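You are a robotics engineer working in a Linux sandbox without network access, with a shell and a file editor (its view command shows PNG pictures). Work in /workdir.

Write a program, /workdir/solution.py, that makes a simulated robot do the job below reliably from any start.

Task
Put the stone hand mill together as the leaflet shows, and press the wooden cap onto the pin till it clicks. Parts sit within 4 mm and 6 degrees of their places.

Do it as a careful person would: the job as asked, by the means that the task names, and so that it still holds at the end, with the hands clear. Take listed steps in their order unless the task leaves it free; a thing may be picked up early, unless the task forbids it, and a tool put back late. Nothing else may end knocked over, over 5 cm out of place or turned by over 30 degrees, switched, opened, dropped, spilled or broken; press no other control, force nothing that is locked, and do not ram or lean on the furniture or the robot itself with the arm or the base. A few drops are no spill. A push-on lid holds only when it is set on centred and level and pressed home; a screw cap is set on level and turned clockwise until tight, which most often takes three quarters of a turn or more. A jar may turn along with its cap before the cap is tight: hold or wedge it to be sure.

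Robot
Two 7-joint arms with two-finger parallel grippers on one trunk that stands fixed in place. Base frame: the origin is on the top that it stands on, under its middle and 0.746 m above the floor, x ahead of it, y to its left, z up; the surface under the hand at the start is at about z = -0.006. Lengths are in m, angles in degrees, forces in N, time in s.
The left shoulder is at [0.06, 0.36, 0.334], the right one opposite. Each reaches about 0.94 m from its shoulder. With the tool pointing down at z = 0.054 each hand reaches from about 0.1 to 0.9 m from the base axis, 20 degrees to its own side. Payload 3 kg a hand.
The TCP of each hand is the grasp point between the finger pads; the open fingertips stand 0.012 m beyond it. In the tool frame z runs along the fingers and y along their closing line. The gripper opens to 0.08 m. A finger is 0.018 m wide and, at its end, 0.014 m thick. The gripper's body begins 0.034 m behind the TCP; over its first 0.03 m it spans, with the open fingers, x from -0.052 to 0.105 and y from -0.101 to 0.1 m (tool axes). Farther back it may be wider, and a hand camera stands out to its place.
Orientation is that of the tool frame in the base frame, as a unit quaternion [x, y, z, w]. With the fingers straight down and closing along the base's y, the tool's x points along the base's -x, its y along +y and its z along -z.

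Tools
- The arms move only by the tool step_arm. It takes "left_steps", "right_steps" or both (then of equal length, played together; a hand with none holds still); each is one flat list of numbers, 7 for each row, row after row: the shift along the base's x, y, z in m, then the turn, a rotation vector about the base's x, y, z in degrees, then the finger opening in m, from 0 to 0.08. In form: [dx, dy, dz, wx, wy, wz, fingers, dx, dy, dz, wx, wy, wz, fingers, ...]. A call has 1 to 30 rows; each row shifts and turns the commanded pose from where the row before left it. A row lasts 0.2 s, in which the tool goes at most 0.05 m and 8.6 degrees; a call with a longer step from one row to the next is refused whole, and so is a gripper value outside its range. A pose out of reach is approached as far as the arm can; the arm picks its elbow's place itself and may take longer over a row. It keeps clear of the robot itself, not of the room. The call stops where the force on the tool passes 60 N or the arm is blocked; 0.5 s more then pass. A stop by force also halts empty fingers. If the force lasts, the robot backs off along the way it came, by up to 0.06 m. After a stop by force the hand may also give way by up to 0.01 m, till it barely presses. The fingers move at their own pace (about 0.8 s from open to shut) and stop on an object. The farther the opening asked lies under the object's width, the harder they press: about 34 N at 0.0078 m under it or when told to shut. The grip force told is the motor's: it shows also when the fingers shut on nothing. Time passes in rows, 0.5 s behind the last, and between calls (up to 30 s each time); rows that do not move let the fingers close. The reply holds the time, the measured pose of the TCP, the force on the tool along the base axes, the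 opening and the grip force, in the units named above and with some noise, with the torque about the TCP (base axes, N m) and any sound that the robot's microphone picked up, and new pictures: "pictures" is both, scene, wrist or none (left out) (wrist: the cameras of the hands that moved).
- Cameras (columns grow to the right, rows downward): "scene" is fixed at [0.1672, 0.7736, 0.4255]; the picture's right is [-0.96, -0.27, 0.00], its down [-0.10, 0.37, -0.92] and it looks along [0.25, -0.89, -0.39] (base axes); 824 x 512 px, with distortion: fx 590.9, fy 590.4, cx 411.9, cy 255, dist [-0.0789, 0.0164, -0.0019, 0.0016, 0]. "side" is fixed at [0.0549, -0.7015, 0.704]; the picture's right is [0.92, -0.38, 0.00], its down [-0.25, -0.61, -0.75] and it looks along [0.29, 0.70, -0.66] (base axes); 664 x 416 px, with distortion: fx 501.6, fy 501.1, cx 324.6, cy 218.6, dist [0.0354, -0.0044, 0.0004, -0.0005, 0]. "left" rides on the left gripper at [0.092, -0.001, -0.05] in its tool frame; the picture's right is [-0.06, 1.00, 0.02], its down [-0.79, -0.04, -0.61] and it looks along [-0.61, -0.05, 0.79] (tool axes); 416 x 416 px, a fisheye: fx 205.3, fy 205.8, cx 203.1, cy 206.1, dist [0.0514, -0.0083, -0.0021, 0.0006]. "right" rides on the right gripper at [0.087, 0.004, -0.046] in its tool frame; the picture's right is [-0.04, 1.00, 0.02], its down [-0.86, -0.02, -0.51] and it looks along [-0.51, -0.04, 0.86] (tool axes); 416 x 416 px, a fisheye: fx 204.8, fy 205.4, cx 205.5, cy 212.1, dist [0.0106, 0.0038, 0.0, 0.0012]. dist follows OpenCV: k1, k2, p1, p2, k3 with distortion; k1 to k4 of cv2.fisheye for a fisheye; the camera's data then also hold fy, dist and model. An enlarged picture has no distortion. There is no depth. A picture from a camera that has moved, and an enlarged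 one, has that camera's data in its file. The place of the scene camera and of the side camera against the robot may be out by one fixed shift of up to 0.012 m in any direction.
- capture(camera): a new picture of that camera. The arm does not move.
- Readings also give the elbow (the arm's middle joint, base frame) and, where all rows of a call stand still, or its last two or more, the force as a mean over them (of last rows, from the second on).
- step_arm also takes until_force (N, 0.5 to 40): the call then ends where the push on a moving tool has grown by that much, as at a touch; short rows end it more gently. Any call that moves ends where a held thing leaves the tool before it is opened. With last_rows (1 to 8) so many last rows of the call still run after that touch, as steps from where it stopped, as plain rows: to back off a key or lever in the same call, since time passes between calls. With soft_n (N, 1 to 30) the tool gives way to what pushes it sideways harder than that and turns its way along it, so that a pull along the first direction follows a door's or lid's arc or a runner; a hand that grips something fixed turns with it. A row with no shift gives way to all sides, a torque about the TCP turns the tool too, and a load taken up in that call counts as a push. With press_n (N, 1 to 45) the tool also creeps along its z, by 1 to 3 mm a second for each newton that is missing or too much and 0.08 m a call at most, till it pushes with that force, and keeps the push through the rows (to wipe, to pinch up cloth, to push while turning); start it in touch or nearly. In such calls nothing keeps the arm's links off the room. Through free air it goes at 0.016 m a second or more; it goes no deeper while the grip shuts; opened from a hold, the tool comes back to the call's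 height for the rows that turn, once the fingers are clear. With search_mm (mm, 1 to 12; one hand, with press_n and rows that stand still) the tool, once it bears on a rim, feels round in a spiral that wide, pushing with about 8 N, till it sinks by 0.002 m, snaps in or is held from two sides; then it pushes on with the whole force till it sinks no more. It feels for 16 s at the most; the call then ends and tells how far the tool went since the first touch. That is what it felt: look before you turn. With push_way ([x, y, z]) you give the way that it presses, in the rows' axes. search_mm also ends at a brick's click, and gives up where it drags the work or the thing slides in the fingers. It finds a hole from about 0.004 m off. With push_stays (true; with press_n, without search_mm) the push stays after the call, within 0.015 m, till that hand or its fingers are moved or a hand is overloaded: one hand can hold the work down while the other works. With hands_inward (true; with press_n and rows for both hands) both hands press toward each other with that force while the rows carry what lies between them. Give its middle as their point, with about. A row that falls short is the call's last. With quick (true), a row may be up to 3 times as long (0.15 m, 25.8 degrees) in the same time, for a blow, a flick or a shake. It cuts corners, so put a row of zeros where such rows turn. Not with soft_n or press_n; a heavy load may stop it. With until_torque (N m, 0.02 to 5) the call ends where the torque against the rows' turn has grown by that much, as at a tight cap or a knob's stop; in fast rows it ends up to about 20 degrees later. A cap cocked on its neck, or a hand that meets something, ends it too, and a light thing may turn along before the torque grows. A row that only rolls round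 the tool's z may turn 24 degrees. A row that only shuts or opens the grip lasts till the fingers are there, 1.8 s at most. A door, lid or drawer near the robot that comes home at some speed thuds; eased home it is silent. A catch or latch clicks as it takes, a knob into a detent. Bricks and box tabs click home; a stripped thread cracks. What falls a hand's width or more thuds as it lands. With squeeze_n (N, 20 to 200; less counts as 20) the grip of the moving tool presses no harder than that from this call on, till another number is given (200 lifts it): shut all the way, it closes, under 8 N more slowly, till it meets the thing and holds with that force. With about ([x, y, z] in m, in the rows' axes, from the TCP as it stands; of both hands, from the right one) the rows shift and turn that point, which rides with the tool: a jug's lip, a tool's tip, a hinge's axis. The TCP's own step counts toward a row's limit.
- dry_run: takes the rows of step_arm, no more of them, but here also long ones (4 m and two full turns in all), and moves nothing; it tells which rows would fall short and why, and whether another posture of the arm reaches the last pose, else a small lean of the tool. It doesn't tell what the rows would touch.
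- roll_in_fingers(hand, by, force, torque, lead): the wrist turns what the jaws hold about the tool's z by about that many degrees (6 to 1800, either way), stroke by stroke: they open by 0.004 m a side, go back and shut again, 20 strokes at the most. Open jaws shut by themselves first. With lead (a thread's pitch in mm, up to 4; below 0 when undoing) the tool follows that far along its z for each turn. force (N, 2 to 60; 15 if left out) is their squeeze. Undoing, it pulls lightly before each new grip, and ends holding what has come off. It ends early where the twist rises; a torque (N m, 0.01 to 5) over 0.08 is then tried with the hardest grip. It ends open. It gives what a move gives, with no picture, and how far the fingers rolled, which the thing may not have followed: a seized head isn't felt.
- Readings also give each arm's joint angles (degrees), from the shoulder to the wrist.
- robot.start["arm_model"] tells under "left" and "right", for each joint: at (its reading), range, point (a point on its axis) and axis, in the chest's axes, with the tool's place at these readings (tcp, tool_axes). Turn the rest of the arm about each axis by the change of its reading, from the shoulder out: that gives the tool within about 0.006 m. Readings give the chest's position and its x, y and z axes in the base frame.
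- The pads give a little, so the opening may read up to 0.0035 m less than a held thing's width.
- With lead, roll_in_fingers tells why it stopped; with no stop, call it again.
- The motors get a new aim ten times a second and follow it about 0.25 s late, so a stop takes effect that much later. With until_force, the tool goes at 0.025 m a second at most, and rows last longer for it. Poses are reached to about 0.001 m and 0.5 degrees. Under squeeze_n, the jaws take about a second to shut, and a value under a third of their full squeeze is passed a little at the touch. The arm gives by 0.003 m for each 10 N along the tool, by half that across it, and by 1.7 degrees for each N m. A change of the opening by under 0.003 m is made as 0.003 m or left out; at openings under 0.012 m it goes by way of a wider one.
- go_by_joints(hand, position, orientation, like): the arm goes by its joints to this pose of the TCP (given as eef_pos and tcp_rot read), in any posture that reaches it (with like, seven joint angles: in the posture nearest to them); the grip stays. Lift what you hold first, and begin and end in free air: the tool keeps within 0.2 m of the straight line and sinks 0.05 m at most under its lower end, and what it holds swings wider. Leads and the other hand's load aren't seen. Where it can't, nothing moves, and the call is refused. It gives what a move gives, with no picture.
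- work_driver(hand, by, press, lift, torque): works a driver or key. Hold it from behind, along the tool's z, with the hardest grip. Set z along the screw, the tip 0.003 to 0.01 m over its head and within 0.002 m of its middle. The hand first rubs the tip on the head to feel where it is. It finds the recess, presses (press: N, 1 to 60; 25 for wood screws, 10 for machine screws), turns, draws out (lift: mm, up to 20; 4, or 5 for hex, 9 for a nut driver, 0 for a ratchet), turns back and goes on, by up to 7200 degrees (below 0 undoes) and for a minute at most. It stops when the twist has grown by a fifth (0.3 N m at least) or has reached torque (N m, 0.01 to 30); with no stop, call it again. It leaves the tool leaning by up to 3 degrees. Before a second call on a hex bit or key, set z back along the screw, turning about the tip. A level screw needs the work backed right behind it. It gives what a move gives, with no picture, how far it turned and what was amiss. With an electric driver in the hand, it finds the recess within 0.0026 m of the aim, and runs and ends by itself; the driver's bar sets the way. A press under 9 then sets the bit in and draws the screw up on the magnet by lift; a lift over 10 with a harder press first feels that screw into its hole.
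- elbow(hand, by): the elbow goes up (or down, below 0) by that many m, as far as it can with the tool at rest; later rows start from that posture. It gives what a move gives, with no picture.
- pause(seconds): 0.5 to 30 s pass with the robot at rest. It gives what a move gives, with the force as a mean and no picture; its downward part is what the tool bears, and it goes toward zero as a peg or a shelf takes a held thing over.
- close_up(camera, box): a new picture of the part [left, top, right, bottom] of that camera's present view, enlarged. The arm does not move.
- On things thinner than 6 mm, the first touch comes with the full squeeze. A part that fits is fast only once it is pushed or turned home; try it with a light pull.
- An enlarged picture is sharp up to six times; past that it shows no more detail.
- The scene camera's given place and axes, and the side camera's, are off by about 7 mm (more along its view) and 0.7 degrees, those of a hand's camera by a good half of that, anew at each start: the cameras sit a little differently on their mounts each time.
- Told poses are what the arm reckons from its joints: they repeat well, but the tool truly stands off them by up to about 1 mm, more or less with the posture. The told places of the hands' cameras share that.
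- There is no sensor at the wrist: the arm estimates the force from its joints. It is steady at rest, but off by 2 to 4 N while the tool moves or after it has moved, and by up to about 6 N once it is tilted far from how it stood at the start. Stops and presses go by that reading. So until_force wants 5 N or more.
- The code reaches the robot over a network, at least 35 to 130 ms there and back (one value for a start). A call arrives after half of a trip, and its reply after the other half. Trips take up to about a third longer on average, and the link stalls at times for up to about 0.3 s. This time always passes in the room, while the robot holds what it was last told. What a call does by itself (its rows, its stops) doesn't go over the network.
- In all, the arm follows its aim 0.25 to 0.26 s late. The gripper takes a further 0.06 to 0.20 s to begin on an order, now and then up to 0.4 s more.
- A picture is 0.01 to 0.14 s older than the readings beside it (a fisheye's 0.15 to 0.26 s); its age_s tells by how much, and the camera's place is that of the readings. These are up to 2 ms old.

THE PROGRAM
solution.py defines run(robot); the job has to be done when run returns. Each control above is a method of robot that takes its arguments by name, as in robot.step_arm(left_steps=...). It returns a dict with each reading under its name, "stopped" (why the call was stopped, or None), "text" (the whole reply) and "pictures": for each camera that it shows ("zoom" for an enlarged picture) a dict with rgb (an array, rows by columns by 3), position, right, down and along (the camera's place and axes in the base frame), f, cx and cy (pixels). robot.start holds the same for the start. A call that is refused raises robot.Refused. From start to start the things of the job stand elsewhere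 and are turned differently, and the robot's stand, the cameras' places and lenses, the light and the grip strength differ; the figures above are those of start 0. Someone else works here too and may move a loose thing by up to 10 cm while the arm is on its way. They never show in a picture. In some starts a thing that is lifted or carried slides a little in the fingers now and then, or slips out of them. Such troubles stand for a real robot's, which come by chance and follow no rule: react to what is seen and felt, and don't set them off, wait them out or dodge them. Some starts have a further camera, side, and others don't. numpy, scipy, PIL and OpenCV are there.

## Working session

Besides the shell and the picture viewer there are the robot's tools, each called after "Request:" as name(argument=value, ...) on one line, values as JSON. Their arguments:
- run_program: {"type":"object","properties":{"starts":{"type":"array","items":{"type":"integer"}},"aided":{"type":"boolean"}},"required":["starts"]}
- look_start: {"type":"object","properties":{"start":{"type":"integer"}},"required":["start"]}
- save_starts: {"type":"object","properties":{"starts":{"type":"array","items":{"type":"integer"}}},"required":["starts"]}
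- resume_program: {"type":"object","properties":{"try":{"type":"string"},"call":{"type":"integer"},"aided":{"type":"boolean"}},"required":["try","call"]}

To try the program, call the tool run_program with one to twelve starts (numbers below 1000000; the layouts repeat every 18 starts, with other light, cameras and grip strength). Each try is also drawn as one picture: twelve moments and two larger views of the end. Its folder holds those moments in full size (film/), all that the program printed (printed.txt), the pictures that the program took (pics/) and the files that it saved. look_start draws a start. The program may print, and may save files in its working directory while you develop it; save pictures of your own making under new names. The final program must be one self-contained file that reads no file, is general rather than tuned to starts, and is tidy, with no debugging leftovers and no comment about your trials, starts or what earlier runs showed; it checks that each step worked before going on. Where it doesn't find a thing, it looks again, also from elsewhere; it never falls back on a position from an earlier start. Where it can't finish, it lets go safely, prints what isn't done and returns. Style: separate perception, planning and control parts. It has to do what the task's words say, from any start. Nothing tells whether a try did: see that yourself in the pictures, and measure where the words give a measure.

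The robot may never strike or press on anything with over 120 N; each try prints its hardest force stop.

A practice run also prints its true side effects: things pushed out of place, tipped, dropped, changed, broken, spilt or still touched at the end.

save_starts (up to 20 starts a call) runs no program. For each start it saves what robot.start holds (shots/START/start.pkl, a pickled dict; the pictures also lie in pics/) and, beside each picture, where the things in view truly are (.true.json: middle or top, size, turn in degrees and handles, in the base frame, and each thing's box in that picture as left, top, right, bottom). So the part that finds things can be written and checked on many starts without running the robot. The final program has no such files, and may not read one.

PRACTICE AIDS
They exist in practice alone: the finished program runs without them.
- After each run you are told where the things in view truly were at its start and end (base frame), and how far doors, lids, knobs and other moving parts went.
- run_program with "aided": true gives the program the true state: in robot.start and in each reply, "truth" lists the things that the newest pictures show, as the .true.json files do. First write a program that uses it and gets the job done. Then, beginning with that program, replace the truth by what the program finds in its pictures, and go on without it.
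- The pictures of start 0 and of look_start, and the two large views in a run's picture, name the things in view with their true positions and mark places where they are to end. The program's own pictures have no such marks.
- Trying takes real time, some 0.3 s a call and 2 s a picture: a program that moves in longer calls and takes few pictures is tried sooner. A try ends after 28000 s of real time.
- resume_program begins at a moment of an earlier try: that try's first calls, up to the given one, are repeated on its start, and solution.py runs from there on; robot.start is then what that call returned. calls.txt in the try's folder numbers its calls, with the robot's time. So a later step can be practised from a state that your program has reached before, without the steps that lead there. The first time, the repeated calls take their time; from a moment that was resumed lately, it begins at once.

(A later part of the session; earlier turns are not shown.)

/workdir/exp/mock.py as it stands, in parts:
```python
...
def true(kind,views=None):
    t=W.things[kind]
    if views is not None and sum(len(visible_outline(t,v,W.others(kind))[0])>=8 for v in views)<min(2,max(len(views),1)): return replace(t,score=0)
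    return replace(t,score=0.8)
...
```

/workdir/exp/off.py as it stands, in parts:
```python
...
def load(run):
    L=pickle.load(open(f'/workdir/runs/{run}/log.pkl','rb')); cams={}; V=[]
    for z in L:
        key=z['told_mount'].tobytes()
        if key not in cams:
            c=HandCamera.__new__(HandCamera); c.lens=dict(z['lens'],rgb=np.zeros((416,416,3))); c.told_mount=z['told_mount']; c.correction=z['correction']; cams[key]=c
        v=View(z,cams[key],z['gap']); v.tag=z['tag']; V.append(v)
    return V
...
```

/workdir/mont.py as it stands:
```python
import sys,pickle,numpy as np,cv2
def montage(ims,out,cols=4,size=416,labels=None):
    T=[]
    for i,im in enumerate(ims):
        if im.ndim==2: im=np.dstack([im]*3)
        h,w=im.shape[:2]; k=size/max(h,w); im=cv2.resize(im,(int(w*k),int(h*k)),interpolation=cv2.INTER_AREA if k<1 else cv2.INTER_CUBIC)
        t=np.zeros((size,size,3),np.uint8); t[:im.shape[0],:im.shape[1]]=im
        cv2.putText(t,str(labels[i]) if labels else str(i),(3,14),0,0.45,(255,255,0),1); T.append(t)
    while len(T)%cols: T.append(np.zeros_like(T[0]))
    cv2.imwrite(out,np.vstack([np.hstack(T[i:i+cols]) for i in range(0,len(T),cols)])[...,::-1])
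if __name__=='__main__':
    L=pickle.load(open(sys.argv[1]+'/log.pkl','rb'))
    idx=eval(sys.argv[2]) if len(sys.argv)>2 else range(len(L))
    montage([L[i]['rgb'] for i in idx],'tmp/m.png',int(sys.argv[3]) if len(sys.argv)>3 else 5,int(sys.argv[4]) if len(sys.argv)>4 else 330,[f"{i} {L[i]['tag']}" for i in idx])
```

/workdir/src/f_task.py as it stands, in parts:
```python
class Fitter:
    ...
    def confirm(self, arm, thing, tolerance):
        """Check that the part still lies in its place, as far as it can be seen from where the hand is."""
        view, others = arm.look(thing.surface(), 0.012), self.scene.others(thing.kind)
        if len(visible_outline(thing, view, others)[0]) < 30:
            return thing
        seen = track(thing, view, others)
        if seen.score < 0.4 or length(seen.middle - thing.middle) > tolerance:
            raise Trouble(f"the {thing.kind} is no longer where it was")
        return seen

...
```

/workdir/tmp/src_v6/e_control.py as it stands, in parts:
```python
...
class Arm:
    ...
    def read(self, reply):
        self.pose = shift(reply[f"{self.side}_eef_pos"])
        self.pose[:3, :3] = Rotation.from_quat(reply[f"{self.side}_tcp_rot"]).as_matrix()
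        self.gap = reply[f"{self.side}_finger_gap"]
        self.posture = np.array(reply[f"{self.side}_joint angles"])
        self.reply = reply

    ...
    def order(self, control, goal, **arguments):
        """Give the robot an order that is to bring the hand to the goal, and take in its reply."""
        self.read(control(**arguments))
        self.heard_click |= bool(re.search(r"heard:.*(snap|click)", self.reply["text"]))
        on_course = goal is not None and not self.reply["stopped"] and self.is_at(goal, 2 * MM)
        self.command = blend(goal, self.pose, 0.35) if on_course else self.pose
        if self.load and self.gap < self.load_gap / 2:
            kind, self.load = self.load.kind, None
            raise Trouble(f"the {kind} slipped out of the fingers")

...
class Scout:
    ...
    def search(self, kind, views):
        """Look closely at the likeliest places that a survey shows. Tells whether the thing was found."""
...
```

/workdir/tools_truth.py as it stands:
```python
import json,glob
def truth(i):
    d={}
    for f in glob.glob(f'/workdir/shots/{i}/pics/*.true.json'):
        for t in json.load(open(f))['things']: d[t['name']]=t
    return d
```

View /workdir/tmp/m.png

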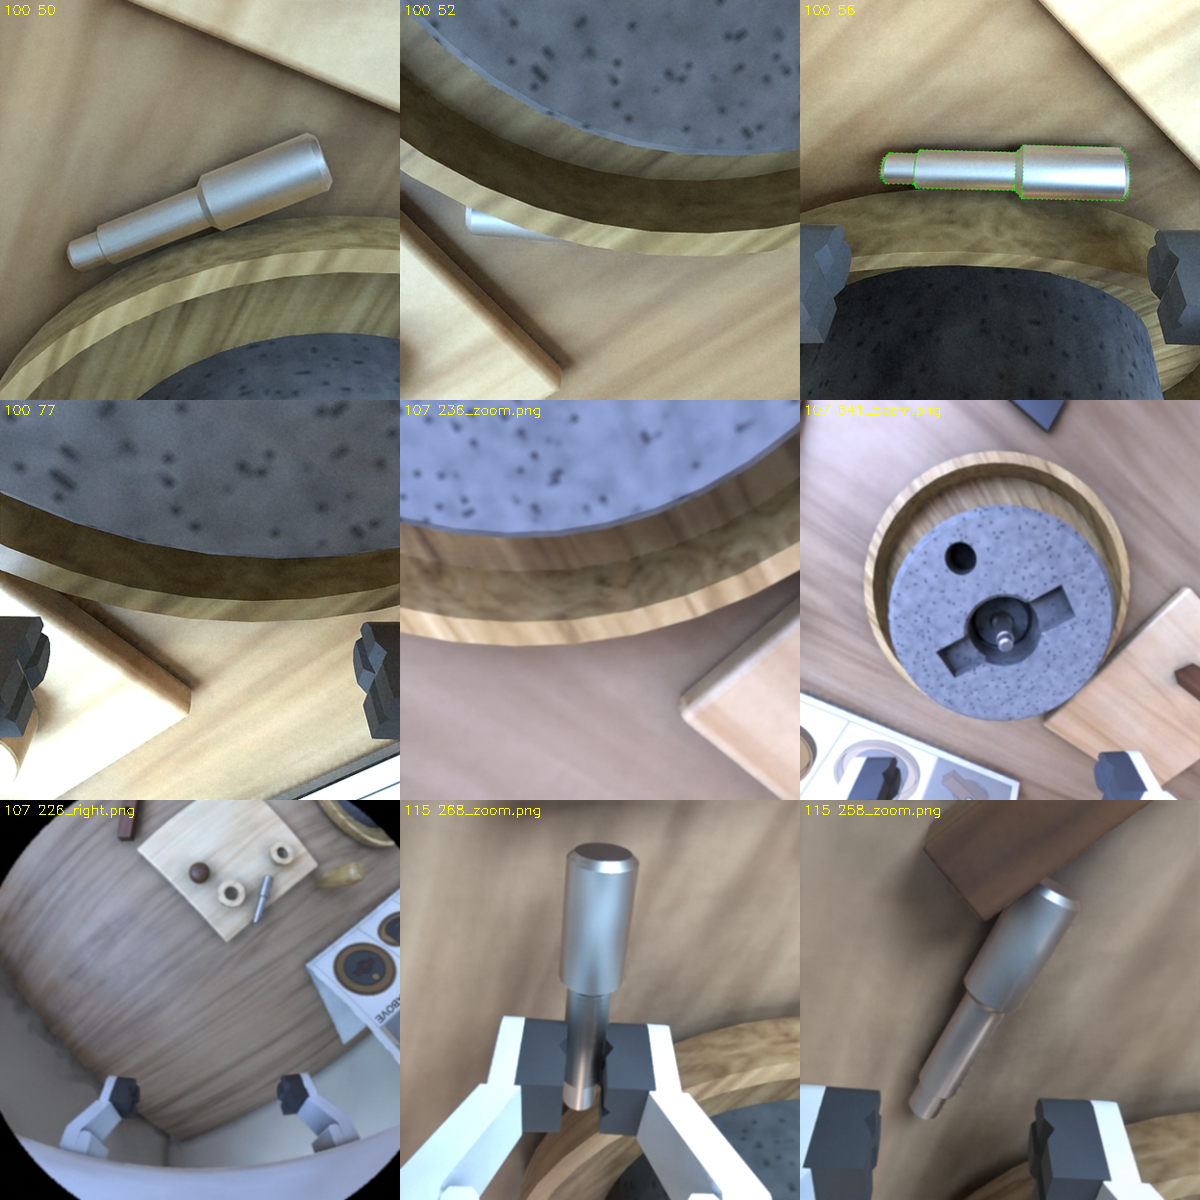

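```bash
cd /workdir && ls runs/040_start107/pics/*.png | wc -l; ls runs/040_start115/pics/*.png | wc -l;  ls runs/040_start115/pics/ | grep png | tr '\n' ' '; cat runs/040_start115/pics/268_zoom.json | tr -d ' \n' | cut -c1-600; echo; grep -c "close_up\|capture" runs/040_start115/calls.txt
```

```text
156
110
000_left.png 000_right.png 000_scene.png 000_side.png 001_right.png 002_left.png 009_left.png 014_left.png 019_zoom.png 023_zoom.png 027_zoom.png 032_zoom.png 036_zoom.png 039_zoom.png 044_left.png 049_left.png 054_left.png 058_left.png 064_left.png 068_left.png 072_zoom.png 077_zoom.png 080_zoom.png 088_zoom.png 091_zoom.png 095_zoom.png 101_zoom.png 105_zoom.png 109_zoom.png 114_right.png 118_right.png 123_right.png 127_right.png 132_right.png 136_right.png 140_zoom.png 143_zoom.png 147_zoom.png 152_zoom.png 156_zoom.png 160_zoom.png 164_zoom.png 167_zoom.png 171_zoom.png 175_zoom.png 178_zoom.png 181_zoom.png 190_zoom.png 195_zoom.png 200_zoom.png 210_right.png 213_right.png 217_right.png 220_right.png 225_right.png 229_right.png 235_zoom.png 238_zoom.png 241_zoom.png 244_zoom.png 248_zoom.png 251_zoom.png 258_zoom.png 263_zoom.png 268_zoom.png 276_zoom.png 290_zoom.png 293_zoom.png 296_zoom.png 305_zoom.png 314_zoom.png 317_zoom.png 320_zoom.png 324_zoom.png 328_zoom.png 331_zoom.png 338_zoom.png 342_zoom.png 348_zoom.png 356_zoom.png 358_zoom.png 369_zoom.png 371_zoom.png 375_zoom.png 377_zoom.png 380_zoom.png 382_zoom.png 390_zoom.png 395_zoom.png 402_zoom.png 408_zoom.png 410_zoom.png 421_zoom.png 423_zoom.png 426_zoom.png 428_zoom.png 431_zoom.png 433_zoom.png 438_zoom.png 442_zoom.png 454_zoom.png 457_zoom.png 460_zoom.png 469_zoom.png 474_zoom.png 477_zoom.png 480_zoom.png 485_zoom.png 488_zoom.png 491_zoom.png {"position":[0.3904,-0.0941,0.1006],"right":[-0.9506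,-0.31,0.0149],"down":[-0.2805,0.8789,0.386],"along":[-0.1328,0.3627,-0.9224],"f":430.8,"cx":206.6,"cy":85.2,"age_s":0.208}

106
```

```bash
cd /workdir && cat > exp/pics.py <<'E'
# python3 exp/pics.py "[(run,[call numbers]),..]" cols size  (no log.pkl needed)
exec(open('exp/off.py').read())
import glob
ims=[];lab=[]
for r,idx in eval(sys.argv[1]):
    fs=sorted((f for f in glob.glob(f'runs/{r}/pics/*.png') if '/000_' not in f),key=lambda f:int(re.match(r'\d+',f.split('/')[-1]).group()))
    cs=[int(l.split()[0]) for l in open(f'runs/{r}/calls.txt') if 'close_up' in l or 'capture' in l]
    for c in idx: i=int(np.argmin(np.abs(np.array(cs)-c))); ims.append(cv2.imread(fs[i])[...,::-1].copy()); lab.append(f'{r[-3:]} c{cs[i]}')
montage(ims,'tmp/m.png',int(sys.argv[2]),int(sys.argv[3]),lab); print('ok')
E
python3 exp/pics.py "[('040_start107',[237,246,642,650]),('040_start115',[268,276,44,53])]" 4 340
```

```text
ok
```

View /workdir/tmp/m.png

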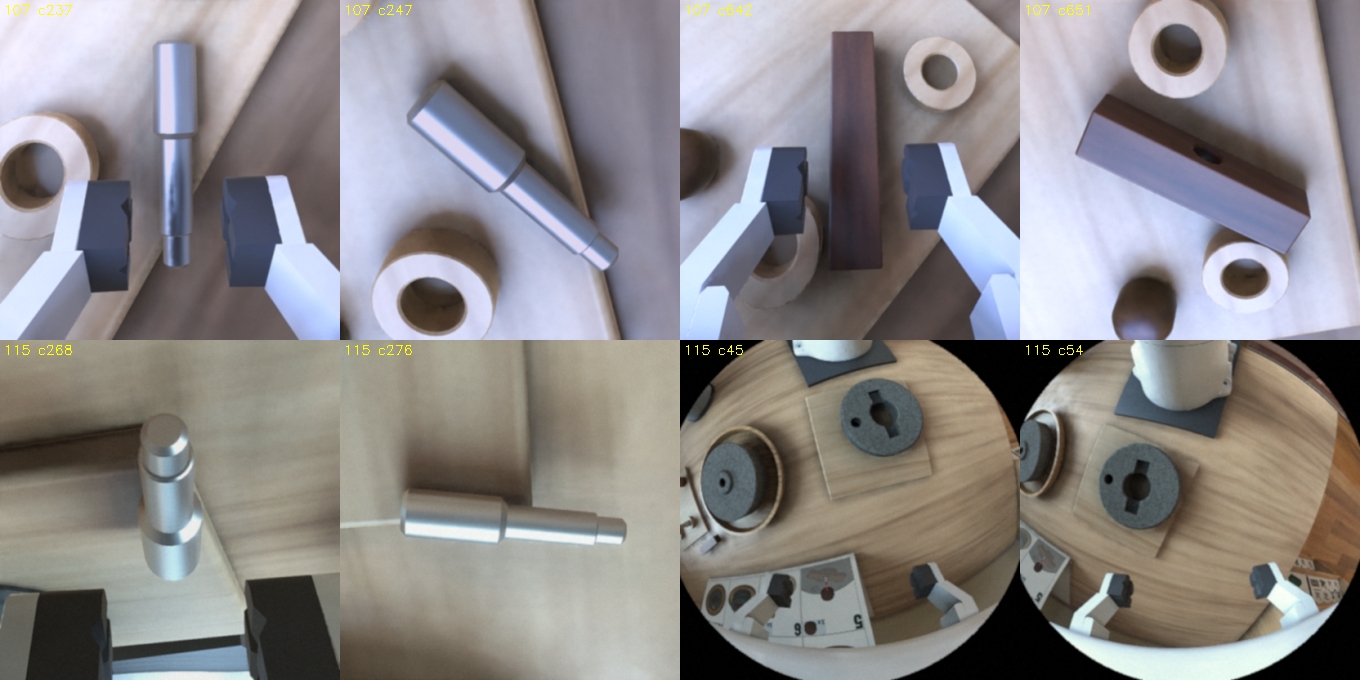

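```bash
cd /workdir && for f in runs/03[4-9]*/trace.txt runs/040*/trace.txt; do echo -n "$(echo $f | cut -d/ -f2) "; grep "find_board" $f | sed -E 's/.*find_board //; s/\(\[ *([-0-9.]+) +([-0-9.]+).*q([0-9.]+)\).*/(\1,\2 \3)/; s/ [0-9.]+s$//' | tr '\n' ' '; echo; done | cut -c1-210 | awk '!s[substr($1,5)]++ || /^040/' | tail -60
```

```text
034_start62 rack(361.2,-284.3 0.49) board(276.,184.5 0.51) board(276.,184.5 0.53) 
034_start75 board(300.,251.1 0.55) rack(292.1,-252.7 0.55) 
034_start78 rack(336.8,-291.2 0.47) board(282.,179. 0.55) board(282.,179. 0.64) . rack(337.,-291. 0.56) board(282.,179. 0.65) rack(337.,-290.5 0.56) board(282.,179. 0.65) rack(337.2,-289.9 0.55) board(282.,179.
034_start80 rack(361.4,-285.2 0.49) board(276.,185.9 0.54) board(276.,185.9 0.57) rack(361.6,-284.7 0.51) 
034_start81 board(282.,260.2 0.58) rack(314.9,-234.6 0.41) rack(314.5,-235. 0.45) board(282.,260.2 0.70) rack(314.9,-234.4 0.44) board(282.,260.2 0.69) rack(314.8,-234.7 0.44) board(282.,260.2 0.69) board(282.,
034_start82 rack(312.9,-307.1 0.43) board(321.,140. 0.51) rack(313.3,-307.3 0.51) rack(312.3,-307.9 0.48) 
035_start0 rack(289.4,-245.2 0.46) board(270.,208.3 0.51) rack(289.5,-245.4 0.52) rack(289.8,-246.2 0.52) board(270.,208.3 0.59) rack(289.9,-246.2 0.52) rack(289.9,-246.1 0.52) 
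035_start2 board(330.,326.8 0.55) rack(303.4,-177.8 0.49) rack(303.5,-178.3 0.52) 
035_start5 rack(286.2,-247. 0.47) board(264.,279.7 0.51) rack(286.4,-247.6 0.50) board(264.,279.7 0.61) board(264.,279.7 0.60) board(264.,279.7 0.64) rack(286.2,-247.1 0.52) 
035_start9 board(282.,258.8 0.54) rack(316.1,-233.7 0.46) rack(315.4,-233.6 0.48) board(282.,261.8 0.64) board(282.,258.8 0.64) 
036_start10 rack(313.7,-307.1 0.51) board(321.,139.6 0.50) rack(313.8,-306.9 0.50) rack(313.5,-307.4 0.54) rack(313.1,-307.7 0.55) board(321.,139.6 0.59) rack(313.2,-307.3 0.55) board(321.,139.6 0.61) 
036_start11 board(294.,271.8 0.54) rack(354.4,-269.6 0.47) rack(354.7,-269. 0.56) rack(354.5,-268.9 0.55) board(294.,271.8 0.61) 
036_start13 rack(256.8,-233.1 0.49) board(312.,252.2 0.50) rack(256.5,-233.3 0.50) rack(256.6,-233.3 0.49) rack(256.6,-233.6 0.48) board(309.,255.3 0.50) board(312.,255.3 0.61) board(312.,255.3 0.63) 
036_start15 board(330.,247.3 0.53) rack(307.,-184.4 0.46) rack(307.2,-185. 0.48) board(330.,244.2 0.59) rack(307.5,-184.1 0.51) board(330.,241.2 0.58) 
036_start17 rack(267.,-496.6 0.53) board(285.,-5.5 0.60) rack(266.9,-496.4 0.60) board(285.,-5.5 0.65) board(285.,-5.5 0.64) 
037_start100 rack(313.,-307. 0.45) board(321.,138.2 0.54) 
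037_start101 rack(356.5,-269.3 0.43) board(294.,272.2 0.55) 
037_start102 board(306.,301.5 0.56) rack(335.7,-166.5 0.47) rack(335.7,-166.7 0.53) rack(335.4,-163.7 0.53) 
037_start103 board(309.,254. 0.53) rack(256.5,-233.2 0.54) 
037_start104 board(282.,233.8 0.51) rack(287.5,-222.1 0.59) rack(287.9,-222. 0.61) 
037_start105 rack(307.9,-184. 0.49) board(327.,248.7 0.56) rack(308.2,-184. 0.53) rack(308.1,-184.1 0.54) 
037_start106 board(303.,266.6 0.54) rack(361.2,-210.8 0.47) 
037_start107 rack(267.1,-495.5 0.56) board(285.,-3.8 0.62) 
038_start108 rack(288.3,-243.6 0.54) board(270.,209.6 0.54) 
038_start109 board(327.,329.1 0.60) rack(307.5,-142.9 0.43) 
038_start110 board(333.,326.3 0.60) rack(303.5,-178.1 0.48) 
038_start111 board(300.,253.9 0.51) rack(291.8,-251.8 0.51) 
038_start112 board(306.,356.5 0.52) rack(245.4,-152.4 0.49) 
038_start113 board(264.,277.8 0.59) rack(284.6,-246.2 0.43) board(264.,280.8 0.59) 
038_start114 rack(335.1,-291.6 0.49) board(279.,179.8 0.55) rack(336.,-291. 0.55) 
038_start115 . rack(235.1,-175.3 0.43) 
038_start116 rack(361.6,-284.8 0.45) board(276.,185.3 0.58) rack(361.9,-284.7 0.48) 
038_start117 board(282.,259.1 0.58) rack(315.6,-234.5 0.52) rack(315.7,-234.7 0.54) 
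038_start118 rack(313.,-308.6 0.49) board(321.,137.4 0.51) rack(313.1,-308.4 0.57) 
038_start119 board(294.,271.5 0.58) rack(355.,-269.6 0.45) 
040_start100 rack(313.,-306.4 0.45) board(321.,138.2 0.56) rack(313.1,-307.2 0.52) 
040_start101 rack(355.7,-269.2 0.44) board(297.,272.2 0.53) rack(355.9,-269.1 0.51) rack(355.6,-268.5 0.50) rack(354.3,-268.6 0.51) rack(364.3,-264. 0.48) rack(366.2,-264.2 0.56) board(294.,272.2 0.61) board(29
040_start102 board(306.,301.5 0.55) rack(335.7,-166.4 0.45) rack(335.5,-166.3 0.50) rack(335.3,-166.4 0.52) rack(335.1,-166.8 0.50) rack(334.9,-166.7 0.50) rack(335.7,-166.4 0.48) rack(335.4,-164. 0.50) 
040_start103 board(309.,254. 0.52) rack(256.6,-233.8 0.55) rack(256.9,-233.5 0.62) 
040_start106 board(300.,266.6 0.53) rack(361.4,-210.7 0.53) rack(361.5,-210.4 0.55) rack(361.7,-210.4 0.57) rack(361.4,-210.8 0.55) rack(361.3,-211. 0.54) rack(361.8,-210.5 0.56) 
040_start107 rack(267.,-495.7 0.56) board(282.,-3.8 0.63) rack(267.1,-495.7 0.61) rack(278.6,-9.2 0.30) 
040_start108 rack(288.8,-244.2 0.54) board(270.,209.6 0.53) rack(288.5,-244. 0.60) board(270.,209.6 0.54) rack(288.3,-244.7 0.60) rack(276.1,-246.3 0.60) rack(276.3,-246.1 0.59) rack(276.3,-246.1 0.59) 
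040_start109 board(327.,329.1 0.57) rack(307.2,-143.1 0.46) rack(307.6,-142.9 0.44) rack(307.3,-142.9 0.51) rack(307.1,-143.8 0.51) 
040_start110 board(333.,326.3 0.61) rack(303.2,-177.6 0.52) rack(303.8,-177.4 0.54) rack(304.4,-177.4 0.55) rack(304.,-177.9 0.55) rack(304.6,-178. 0.53) 
040_start111 board(300.,253.9 0.51) rack(291.7,-252.3 0.53) rack(291.7,-251.8 0.52) 
040_start112 board(306.,356.5 0.52) rack(245.6,-152.4 0.59) rack(245.4,-152.6 0.56) rack(245.7,-152.6 0.59) rack(245.3,-152.4 0.62) rack(245.4,-152.4 0.63) 
040_start115 . rack(234.7,-175.2 0.47) rack(235.,-176. 0.54) 
```

```bash
cd /workdir && cat exp/off.py; ls runs/*/log.pkl | wc -l; ls runs/*/log.pkl | cut -d/ -f2 | tr '\n' ' '; df -h . | tail -1; python3 - <<'E'
import json,glob
f=sorted(glob.glob('shots/0/**/*.true.json',recursive=True))[0]
print(f); print(json.dumps(json.load(open(f)))[:1800])
E
ls shots | tr '\n' ' '
```

```text
import sys,pickle,time,glob; sys.path.insert(0,'/workdir')
exec('\n'.join(open(f).read() for f in sorted(glob.glob('/workdir/src/*.py'))))
from mont import montage
from tools_truth import truth
np.set_printoptions(suppress=True,linewidth=200,precision=4)
def draw(view,things,obs=(),k=2):
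    im=view.picture['rgb'].astype(np.float32); im=np.clip(im*(120/np.median(im.mean(2)+1))**0.7,0,255).astype(np.uint8)
    im=cv2.resize(im,None,fx=k,fy=k,interpolation=cv2.INTER_CUBIC)
    for t in things:
        p,_=visible_outline(t,view,[o for o in obs if o is not t])
        for u in view.project(p): cv2.circle(im,tuple(np.round(((u+.5)*k-.5)*8).astype(int)),8,(0,255,0),-1,cv2.LINE_AA,3)
    return im
def desc(t): return 'None' if t is None else f"{t.kind} o={np.round(origin(t.pose)*1e3,1)} mid={np.round(t.middle*1e3,1)} yaw={heading(t.pose[:3,0]):.1f} tilt={t.tilt:.1f} s={t.scale:.4f} score={t.score:.2f}"
def load(run):
    L=pickle.load(open(f'/workdir/runs/{run}/log.pkl','rb')); cams={}; V=[]
    for z in L:
        key=z['told_mount'].tobytes()
        if key not in cams:
            c=HandCamera.__new__(HandCamera); c.lens=dict(z['lens'],rgb=np.zeros((416,416,3))); c.told_mount=z['told_mount']; c.correction=z['correction']; cams[key]=c
        v=View(z,cams[key],z['gap']); v.tag=z['tag']; V.append(v)
    return V
def tr(i): return {k.split()[-1] if 'board' not in k else k.split()[0]:v for k,v in truth(i%18).items()}
123
004_start0 005_start0 006_start0 009_start13 009_start17 010_start18 010_start23 010_start9 011_start19 011_start21 011_start22 011_start24 011_start25 011_start27 011_start28 011_start29 011_start30 011_start31 011_start32 011_start35 012_start18 013_start18 014_start18 015_start18 015_start19 015_start20 017_start19 017_start20 017_start21 017_start22 017_start23 017_start24 018_start10 019_start11 020_start20 020_start21 020_start23 021_start20 021_start21 021_start23 022_start21 022_start22 022_start23 022_start25 022_start28 022_start31 023_start23 024_start23 025_start23 026_start23 027_start24 027_start27 027_start28 027_start30 027_start31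 027_start35 028_start24 029_start54 029_start55 029_start56 029_start62 029_start65 029_start68 029_start69 029_start70 030_start54 030_start62 030_start68 030_start72 030_start73 030_start75 030_start76 030_start79 031_start62 032_start62 033_start62 034_start62 034_start75 034_start78 034_start80 034_start81 034_start82 035_start0 035_start2 035_start5 035_start9 036_start10 036_start11 036_start13 036_start15 036_start17 036_start2 037_start100 037_start101 037_start102 037_start103 037_start104 037_start105 037_start106 037_start107 037_start78 037_start81 038_start108 038_start109 038_start110 038_start111 038_start112 038_start113 038_start114 038_start115 038_start116 038_start117 038_start118 038_start119 039_start114 040_start100 040_start101 040_start102 040_start103 040_start106 040_start108 040_start110 040_start112 /dev/vda        252G   14G   68G  17% /
shots/0/pics/000_left.true.json
{"time_s": 0.0, "things": [{"name": "stone mill base", "centre": [0.261, -0.005, 0.023], "size": [0.206, 0.206, 0.057], "yaw": -85.0, "tilt": 0, "foot_top_z": [-0.006, 0.051], "box": [8, -37, 167, 70]}, {"name": "steel pivot pin", "centre": [0.331, -0.197, 0.036], "size": [0.014, 0.014, 0.064], "yaw": 139.0, "tilt": 0, "foot_top_z": [0.004, 0.068], "box": [-11, 40, 25, 72]}, {"name": "upper millstone", "centre": [0.307, 0.229, 0.019], "size": [0.136, 0.136, 0.029], "yaw": 143.0, "tilt": 0, "foot_top_z": [0.005, 0.034], "box": [209, -39, 333, 43]}, {"name": "wooden bridge", "centre": [0.407, -0.369, 0.003], "size": [0.082, 0.02, 0.018], "yaw": -65.0, "tilt": 0, "foot_top_z": [-0.006, 0.012], "box": [-25, 93, -2, 128]}, {"name": "wooden mill handle", "centre": [0.267, -0.362, 0.039], "size": [0.026, 0.026, 0.09], "yaw": 145.0, "tilt": 0, "foot_top_z": [-0.006, 0.085]}, {"name":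 "wooden pin cap", "centre": [0.423, -0.252, 0.005], "size": [0.026, 0.026, 0.022], "yaw": -35.0, "tilt": 0, "foot_top_z": [-0.006, 0.016], "box": [5, 95, 23, 113]}, {"name": "hand mill leaflet", "centre": [0.569, -0.028, 0.127], "size": [0.42, 0.193, 0.265], "yaw": -86.0, "tilt": 0, "foot_top_z": [-0.006, 0.26], "box": [-16, 80, 253, 305]}, {"name": "beech socket board", "centre": [0.289, -0.243, 0.006], "size": [0.177, 0.177, 0.024], "yaw": -87.0, "tilt": 0, "foot_top_z": [-0.006, 0.018], "box": [-28, -19, 81, 107]}, {"name": "square beech board", "centre": [0.271, 0.211, -0.001], "size": [0.179, 0.179, 0.01], "yaw": -92.0, "tilt": 0, "foot_top_z": [-0.006, 0.005], "box": [173, -38, 305, 30]}]}
0 1 10 11 12 13 14 15 16 17 18 19 2 20 21 22 23 24 25 26 27 28 29 3 30 31 32 33 34 35 36 37 4 5 6 7 8 9 
```

```bash
cd /workdir && for d in runs/029* runs/030* runs/034* runs/037* runs/038*; do t=$(grep -h "Trouble" $d/printed.txt | sed 's/Trouble: the //; s/ out of the fingers//; s/ is no longer where it was/ MOVED/' | uniq | head -5 | tr '\n' ' '); z=$(grep -h -A1 "slipped out" $d/trace.txt | grep -o " z [0-9.]*" | tr -d '\n'); [ -n "$t" ] && echo "$(basename $d): $t $z" | cut -c1-200; done; ls -d runs/029* runs/030* runs/034* runs/037* runs/038* | wc -l
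```

```text
029_start54: handle is not to be found.  
029_start55: handle MOVED.  
029_start62: pin slipped. Trouble: there is no way to take hold of the pin.   z 161.7
029_start68: pin cannot be made out in the fingers. pin slipped. Trouble: there is no way to take hold of the pin.   z 167.9
030_start54: cap MOVED.  
030_start62: stone slipped. stone MOVED. stone slipped. stone MOVED. stone slipped.   z 72.2 z 70.6 z 46.5 z 46.4 z 48.1 z 70.5 z 71.1 z 46.5
030_start68: stone slipped.   z 46.1
030_start73: stone slipped. bridge slipped. Trouble: there is no way to take hold of the cap.   z 78.8 z 134.9
030_start76: pin slipped.   z 132.5
034_start62: stone slipped.   z 137.7
034_start78: bridge slipped. bridge MOVED. bridge is not to be found.   z 140.1 z 109.1
034_start80: stone slipped. bridge MOVED.   z 115.6
034_start81: bridge MOVED. bridge is not to be found.  
034_start82: cap MOVED. left arm was stopped on its way.  
037_start100: left arm was stopped on its way.  
037_start102: bridge MOVED.  
037_start104: cap MOVED.  
037_start105: stone did not sit well in the fingers. bridge slipped.   z 137.1 z 52.1 z 133.1
037_start78: pin slipped. pin MOVED. bridge slipped. Trouble: there is no way to take hold of the bridge.   z 156.0 z 138.5
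037_start81: cap MOVED.  
038_start113: stone slipped.   z 146.6
038_start114: bridge slipped. cap MOVED. left arm was stopped on its way.   z 40.5
038_start116: handle slipped.   z 190.8
038_start117: cap slipped.   z 141.2
038_start118: bridge MOVED.  
44
```

```bash
cd /workdir; grep -v " ask " runs/040_start101/trace.txt | awk '/DROP cap/{f=1} f' | grep "identify\|choose\|!!\|track\|DROP" | head -24 | cut -c1-170; grep -B4 "did not close" runs/040_start101/trace.txt | cut -c1-170
```

```text
[786s c458 p109] DROP cap [77.3 -3.4  0. ]
[788s c459 p109] !! dropped
[836s c492 p118]   identify cap([ 349.1 -346.2   17. ] y65 t88.7 q0.91) 8.8s
[857s c503 p121]   choose Plan(left cost 20.9 grip 12.8 lean 22>22 stage -> cap([365.  235.2  16.7] y147 t90.0 q0.91)) 35.5s
[903s c511 p122]   track cap([ 348.8 -346.3   16.8] y65 t88.7 q0.86) 0.2s
[910s c515 p123]   track cap([ 348.6 -346.5   16.6] y64 t88.7 q0.82) 0.2s
[914s c517 p123] !! the fingers did not close on the cap
[935s c531 p129]   identify cap([ 369.3 -335.3   17.1] y-57 t90.2 q0.61) 23.6s
[1003s c565 p138]   identify cap([ 369.1 -335.1   16.8] y-28 t90.1 q0.71) 7.4s
[1023s c576 p141]   choose Plan(right cost 55.9 grip 9.9 lean 44>44 stage -> cap([ 190.  -173.7    7.2] y-24 t90.0 q0.71)) 36.1s
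[1062s c582 p142]   track cap([ 369.3 -335.5   16.8] y-28 t90.1 q0.87) 0.2s
[1069s c586 p143]   track cap([ 369.3 -335.6   16.8] y-28 t90.1 q0.87) 0.2s
[1074s c588 p143] !! the fingers did not close on the cap
[1087s c599 p149]   identify cap([ 405.5 -320.1   12.4] y-122 t105.2 q0.52) 12.4s
[1148s c633 p161]   identify cap([342.1 -17.5  95.4] y102 t100.0 q0.30) 13.8s
[1177s c644 p167]   identify cap([ 298.  -429.8    7.4] y-149 t14.2 q0.51) 10.4s
[1199s c654 p173]   identify cap([ 334.9 -369.5    3.8] y-29 t84.4 q0.38) 13.2s
[1223s c664 p179]   identify cap([ 402.1 -321.9   15.6] y84 t29.8 q0.43) 13.6s
[1290s c702 p191]   identify cap([ 427.8 -233.2   15.7] y-165 t133.6 q0.37) 13.0s
[1315s c712 p197]   identify cap([ 144.6 -268.2    1.7] y-161 t52.8 q0.28) 9.1s
[1338s c723 p203]   identify cap([ 334.9 -369.     3.9] y-26 t80.8 q0.37) 12.5s
[1363s c734 p209]   identify cap([234.1  72.8  23.5] y152 t126.3 q0.36) 12.1s
[1363s c734 p209] !! the cap is not to be found
[1429s c770 p221]   identify cap([ 401.8 -321.9   15.2] y167 t147.6 q0.37) 13.1s
[910s c513 p122]     l {'until_force': 8} ask [  0.1   0.  -33.7] err [0.1 0.4 0.9] z 23.6 F [-0.7  1.   1.3] gap 50.7  head pan, tilt: [2.9, 63.7]
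[910s c515 p123]   track cap([ 348.6 -346.5   16.6] y64 t88.7 q0.82) 0.2s
[913s c516 p123]     l  ask [0. 0. 0.] err [0.1 0.3 0.6] z 23.6 F [-0.6  1.2  0.9] gap 0.0  head pan, tilt: [2.9, 63.7] stopped in row 2 (left hand): the held thing left 
[914s c517 p123]     l  ask [0. 0. 0.] err [ 0.1  0.1 -0.1] z 23.5 F [-0.6  1.3  0.9] gap 50.4  head pan, tilt: [2.9, 63.7]
[914s c517 p123] !! the fingers did not close on the cap
--
[1069s c584 p142]     r {'until_force': 8} ask [ -0.    0.2 -34.5] err [ 0.2 -0.5 -1.2] z 21.4 F [-0.6 -1.5  0.4] gap 66.6  head pan, tilt: [2.9, 63.7]
[1069s c586 p143]   track cap([ 369.3 -335.6   16.8] y-28 t90.1 q0.87) 0.2s
[1072s c587 p143]     r  ask [0. 0. 0.] err [-0.2 -0.2 -0.3] z 21.9 F [-0.2 -1.2  1.1] gap 0.0  head pan, tilt: [2.9, 63.7]
[1074s c588 p143]     r  ask [0. 0. 0.] err [-0.2 -0.2 -0.2] z 21.9 F [-0.2 -1.2  1. ] gap 66.4  head pan, tilt: [2.9, 63.7] heard: thud, thud, thud, thud
[1074s c588 p143] !! the fingers did not close on the cap
```

```bash
cd /workdir && python3 - <<'E'
import glob,re
for f in sorted(glob.glob('runs/03[5-9]*/trace.txt')+glob.glob('runs/040*/trace.txt')):
    L=[l for l in open(f) if ' choose Plan' in l or '!!' in l or '> release' in l]
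    for a,b in zip(L,L[1:]+['']):
        m=re.search(r'Plan\((\w+) cost ([\d.]+) grip ([\d.]+) lean (\S+) (\w+) -> (\w+).* t([\d.]+)',a)
        if m and float(m[3])>=4.5: print(f[5:17],m[6],'cost',m[2],'grip',m[3],m[4],m[5],'t',m[7],'=>',b.split('] ',1)[-1].strip()[:50])
E
cat exp/drop.py | tail -32
```

```text
035_start0/t pin cost 18.1 grip 12.0 22>22 stage t 90.0 => > release left
035_start5/t bridge cost 16.8 grip 5.1 44>45 stage t 90.0 => > release left
036_start10/ pin cost 10.2 grip 5.6 11>11 stage t 90.0 => > release right
036_start11/ pin cost 6.2 grip 4.6 0>0 stage t 90.0 => > release left
036_start11/ pin cost 20.1 grip 7.4 44>46 final t 0.0 => > release right
036_start11/ bridge cost 5.9 grip 5.1 0>5 final t 0.1 => > release right
036_start11/ handle cost 11.2 grip 9.6 11>7 stage t 90.0 => > release right
036_start13/ bridge cost 7.2 grip 5.1 0>0 final t 180.0 => > release left
036_start17/ pin cost 42.2 grip 9.9 11>11 stage t 90.0 => > release right
036_start2/t pin cost 6.1 grip 4.6 0>0 stage t 90.0 => > release left
037_start100 handle cost 12.3 grip 7.6 22>19 stage t 90.0 => > release left
037_start101 bridge cost 5.9 grip 5.1 0>6 final t 179.8 => > release right
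037_start102 handle cost 22.1 grip 10.5 44>42 final t 0.3 => > release right
037_start104 bridge cost 6.9 grip 5.5 0>7 final t 179.9 => > release left
037_start78/ pin cost 14.3 grip 7.0 22>22 stage t 90.0 => > release left
037_start78/ pin cost 6.6 grip 5.0 0>0 stage t 90.0 => > release left
037_start78/ pin cost 7.4 grip 5.6 0>0 stage t 90.0 => > release left
037_start78/ bridge cost 22.7 grip 13.9 33>33 stage t 0.0 => > release right
038_start109 bridge cost 5.6 grip 5.1 0>6 final t 0.0 => > release right
038_start111 bridge cost 11.3 grip 6.0 22>13 stage t 180.0 => > release left
038_start112 bridge cost 8.5 grip 7.2 0>8 final t 0.2 => > release left
038_start114 bridge cost 19.4 grip 9.8 33>33 stage t 90.0 => !! the bridge slipped out of the fingers
038_start114 bridge cost 15.0 grip 5.4 33>33 stage t 180.0 => > release left
038_start118 handle cost 11.8 grip 5.5 33>30 stage t 90.0 => > release left
038_start119 bridge cost 5.9 grip 5.1 0>6 final t 0.2 => > release right
040_start100 pin cost 43.5 grip 9.6 0>0 stage t 90.0 => !! the fingers did not get down beside the pin
040_start100 pin cost 42.7 grip 9.6 11>11 stage t 90.0 => !! the fingers did not get down beside the pin
040_start100 pin cost 42.8 grip 9.6 0>0 stage t 90.0 => !! the fingers did not get down beside the pin
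040_start100 pin cost 43.9 grip 9.6 11>11 stage t 90.0 => !! the fingers did not get down beside the pin
040_start100 pin cost 43.3 grip 8.0 33>33 stage t 90.0 => !! the fingers did not get down beside the pin
040_start100 pin cost 44.1 grip 9.6 11>11 stage t 90.0 => !! the fingers did not get down beside the pin
040_start100 pin cost 43.1 grip 9.6 11>11 stage t 90.0 => !! the fingers did not get down beside the pin
040_start100 pin cost 44.6 grip 8.0 33>33 stage t 90.0 => !! the fingers did not get down beside the pin
040_start101 bridge cost 5.9 grip 5.1 0>6 final t 0.1 => !! the bridge slipped out of the fingers
040_start101 cap cost 20.9 grip 12.8 22>22 stage t 90.0 => !! the fingers did not close on the cap
040_start101 cap cost 55.9 grip 9.9 44>44 stage t 90.0 => !! the fingers did not close on the cap
040_start102 bridge cost 6.0 grip 4.7 0>0 stage t 90.0 => !! the bridge is no longer where it was
040_start102 bridge cost 19.7 grip 6.1 55>35 stage t 90.0 => > release right
040_start102 cap cost 10.7 grip 6.2 22>22 stage t 90.0 => > release left
040_start102 handle cost 22.1 grip 10.5 44>42 final t 0.1 => !! dropped
040_start106 pin cost 10.7 grip 9.6 0>0 stage t 90.0 => > release right
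040_start108 pin cost 6.9 grip 5.6 0>0 stage t 90.0 => > release right
040_start108 bridge cost 23.5 grip 9.8 44>46 stage t 90.0 => > release right
040_start108 handle cost 21.2 grip 10.0 44>42 final t 0.1 => > release right
040_start109 bridge cost 5.7 grip 5.1 0>6 final t 0.1 => !! dropped
040_start112 bridge cost 8.8 grip 5.5 11>3 final t 0.2 => !! dropped
040_start112 bridge cost 9.7 grip 5.5 11>11 final t 0.2 => > release left
040_start112 cap cost 6.1 grip 5.3 0>0 stage t 90.0 => > release left
040_start112 handle cost 13.7 grip 5.1 33>29 stage t 90.0 => > release left
040_start115 pin cost 10.5 grip 5.0 11>11 stage t 90.0 => > release right
040_start115 pin cost 15.5 grip 4.7 44>46 final t 0.0 => > release left
        if length((p-base.middle)[:2])<0.085: continue
        t=t0.at(R); on=[b for b in sc.others() if b.kind in('rack','board') and b.distance(p+5*MM*Z)<0]
        if on: p[2]+=10*on[0].mm
        steps=[(0,0)]+[(d,a) for d in np.arange(1,50,1.5) for a in range(0,360,30)]
        for d,a in steps:
            c=t.set_down(p+apply(turn(a*Z),X)*d*MM); S=np.concatenate([c.surface(),apply(c.pose,c.shape.core[::5]*c.mm)])
            if length((c.middle-base.middle)[:2])>0.09 and all(o.distance(S).min()>-0.3*MM for o in sc.others(kind) if length(o.middle-c.middle)<o.extent+c.extent) and sc.column_clearance(S)>0 and mast_clearance(S)>0: break
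        else: continue
        sc.add(c); return sc,c
def anygrip(sc,t):
    for g in sorted(grips(sc,t),key=lambda g:g.cost+lean_cost(g.tool)):
        if g.cost+lean_cost(g.tool)>26: break
        if sc.clearance(apply(g.tool,finger_points(round(g.opening,3))),t.kind,enough=6*MM)<1*MM: continue
        for l in limbs.values():
            c=g.cost+posture_cost(l,g.tool)
            if c<26 and c+crowding_cost(sc,l,g.tool,g.opening,t)<28: return c
def plot(sc,t,extra=()):
    im=np.full((300,300,3),255,np.uint8); g=lattice(np.arange(300)[::-1]-150,np.arange(300)[::-1]-150,[0])*MM+[*t.middle[:2],sc.table]
    for h,c in ((5,220),(15,170),(27,140),(50,90)):
        for o in sc.others(t.kind): im.reshape(-1,3)[o.distance(g+h*sc.scale*MM*Z)<0]=c
    im.reshape(-1,3)[length(g[:,None,:2]-sc.columns).min(1)<COLUMN_RADIUS]=(0,0,200)
    for P,c in [(t.surface(),(255,0,0)),*extra]:
        for p in P: cv2.circle(im,(int(150-(p[1]-t.middle[1])*1e3),int(150-(p[0]-t.middle[0])*1e3)),1,c,-1)
    return im
if __name__=='__main__':
    kind,seeds=eval(sys.argv[1]); bad=[]; tot=0; t0=time.time()
    for seed in seeds:
        for n in range(18):
            sc,t=dropped(n,kind,seed); tot+=1
            if anygrip(sc,t) is None: bad.append((f'{n}/{seed}',plot(sc,t)))
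    print(kind,len(bad),'of',tot,[b[0] for b in bad],round(time.time()-t0))
    if bad: montage([b[1] for b in bad[:28]],f'tmp/drop_{kind}.png',7,220,[b[0] for b in bad[:28]])
```

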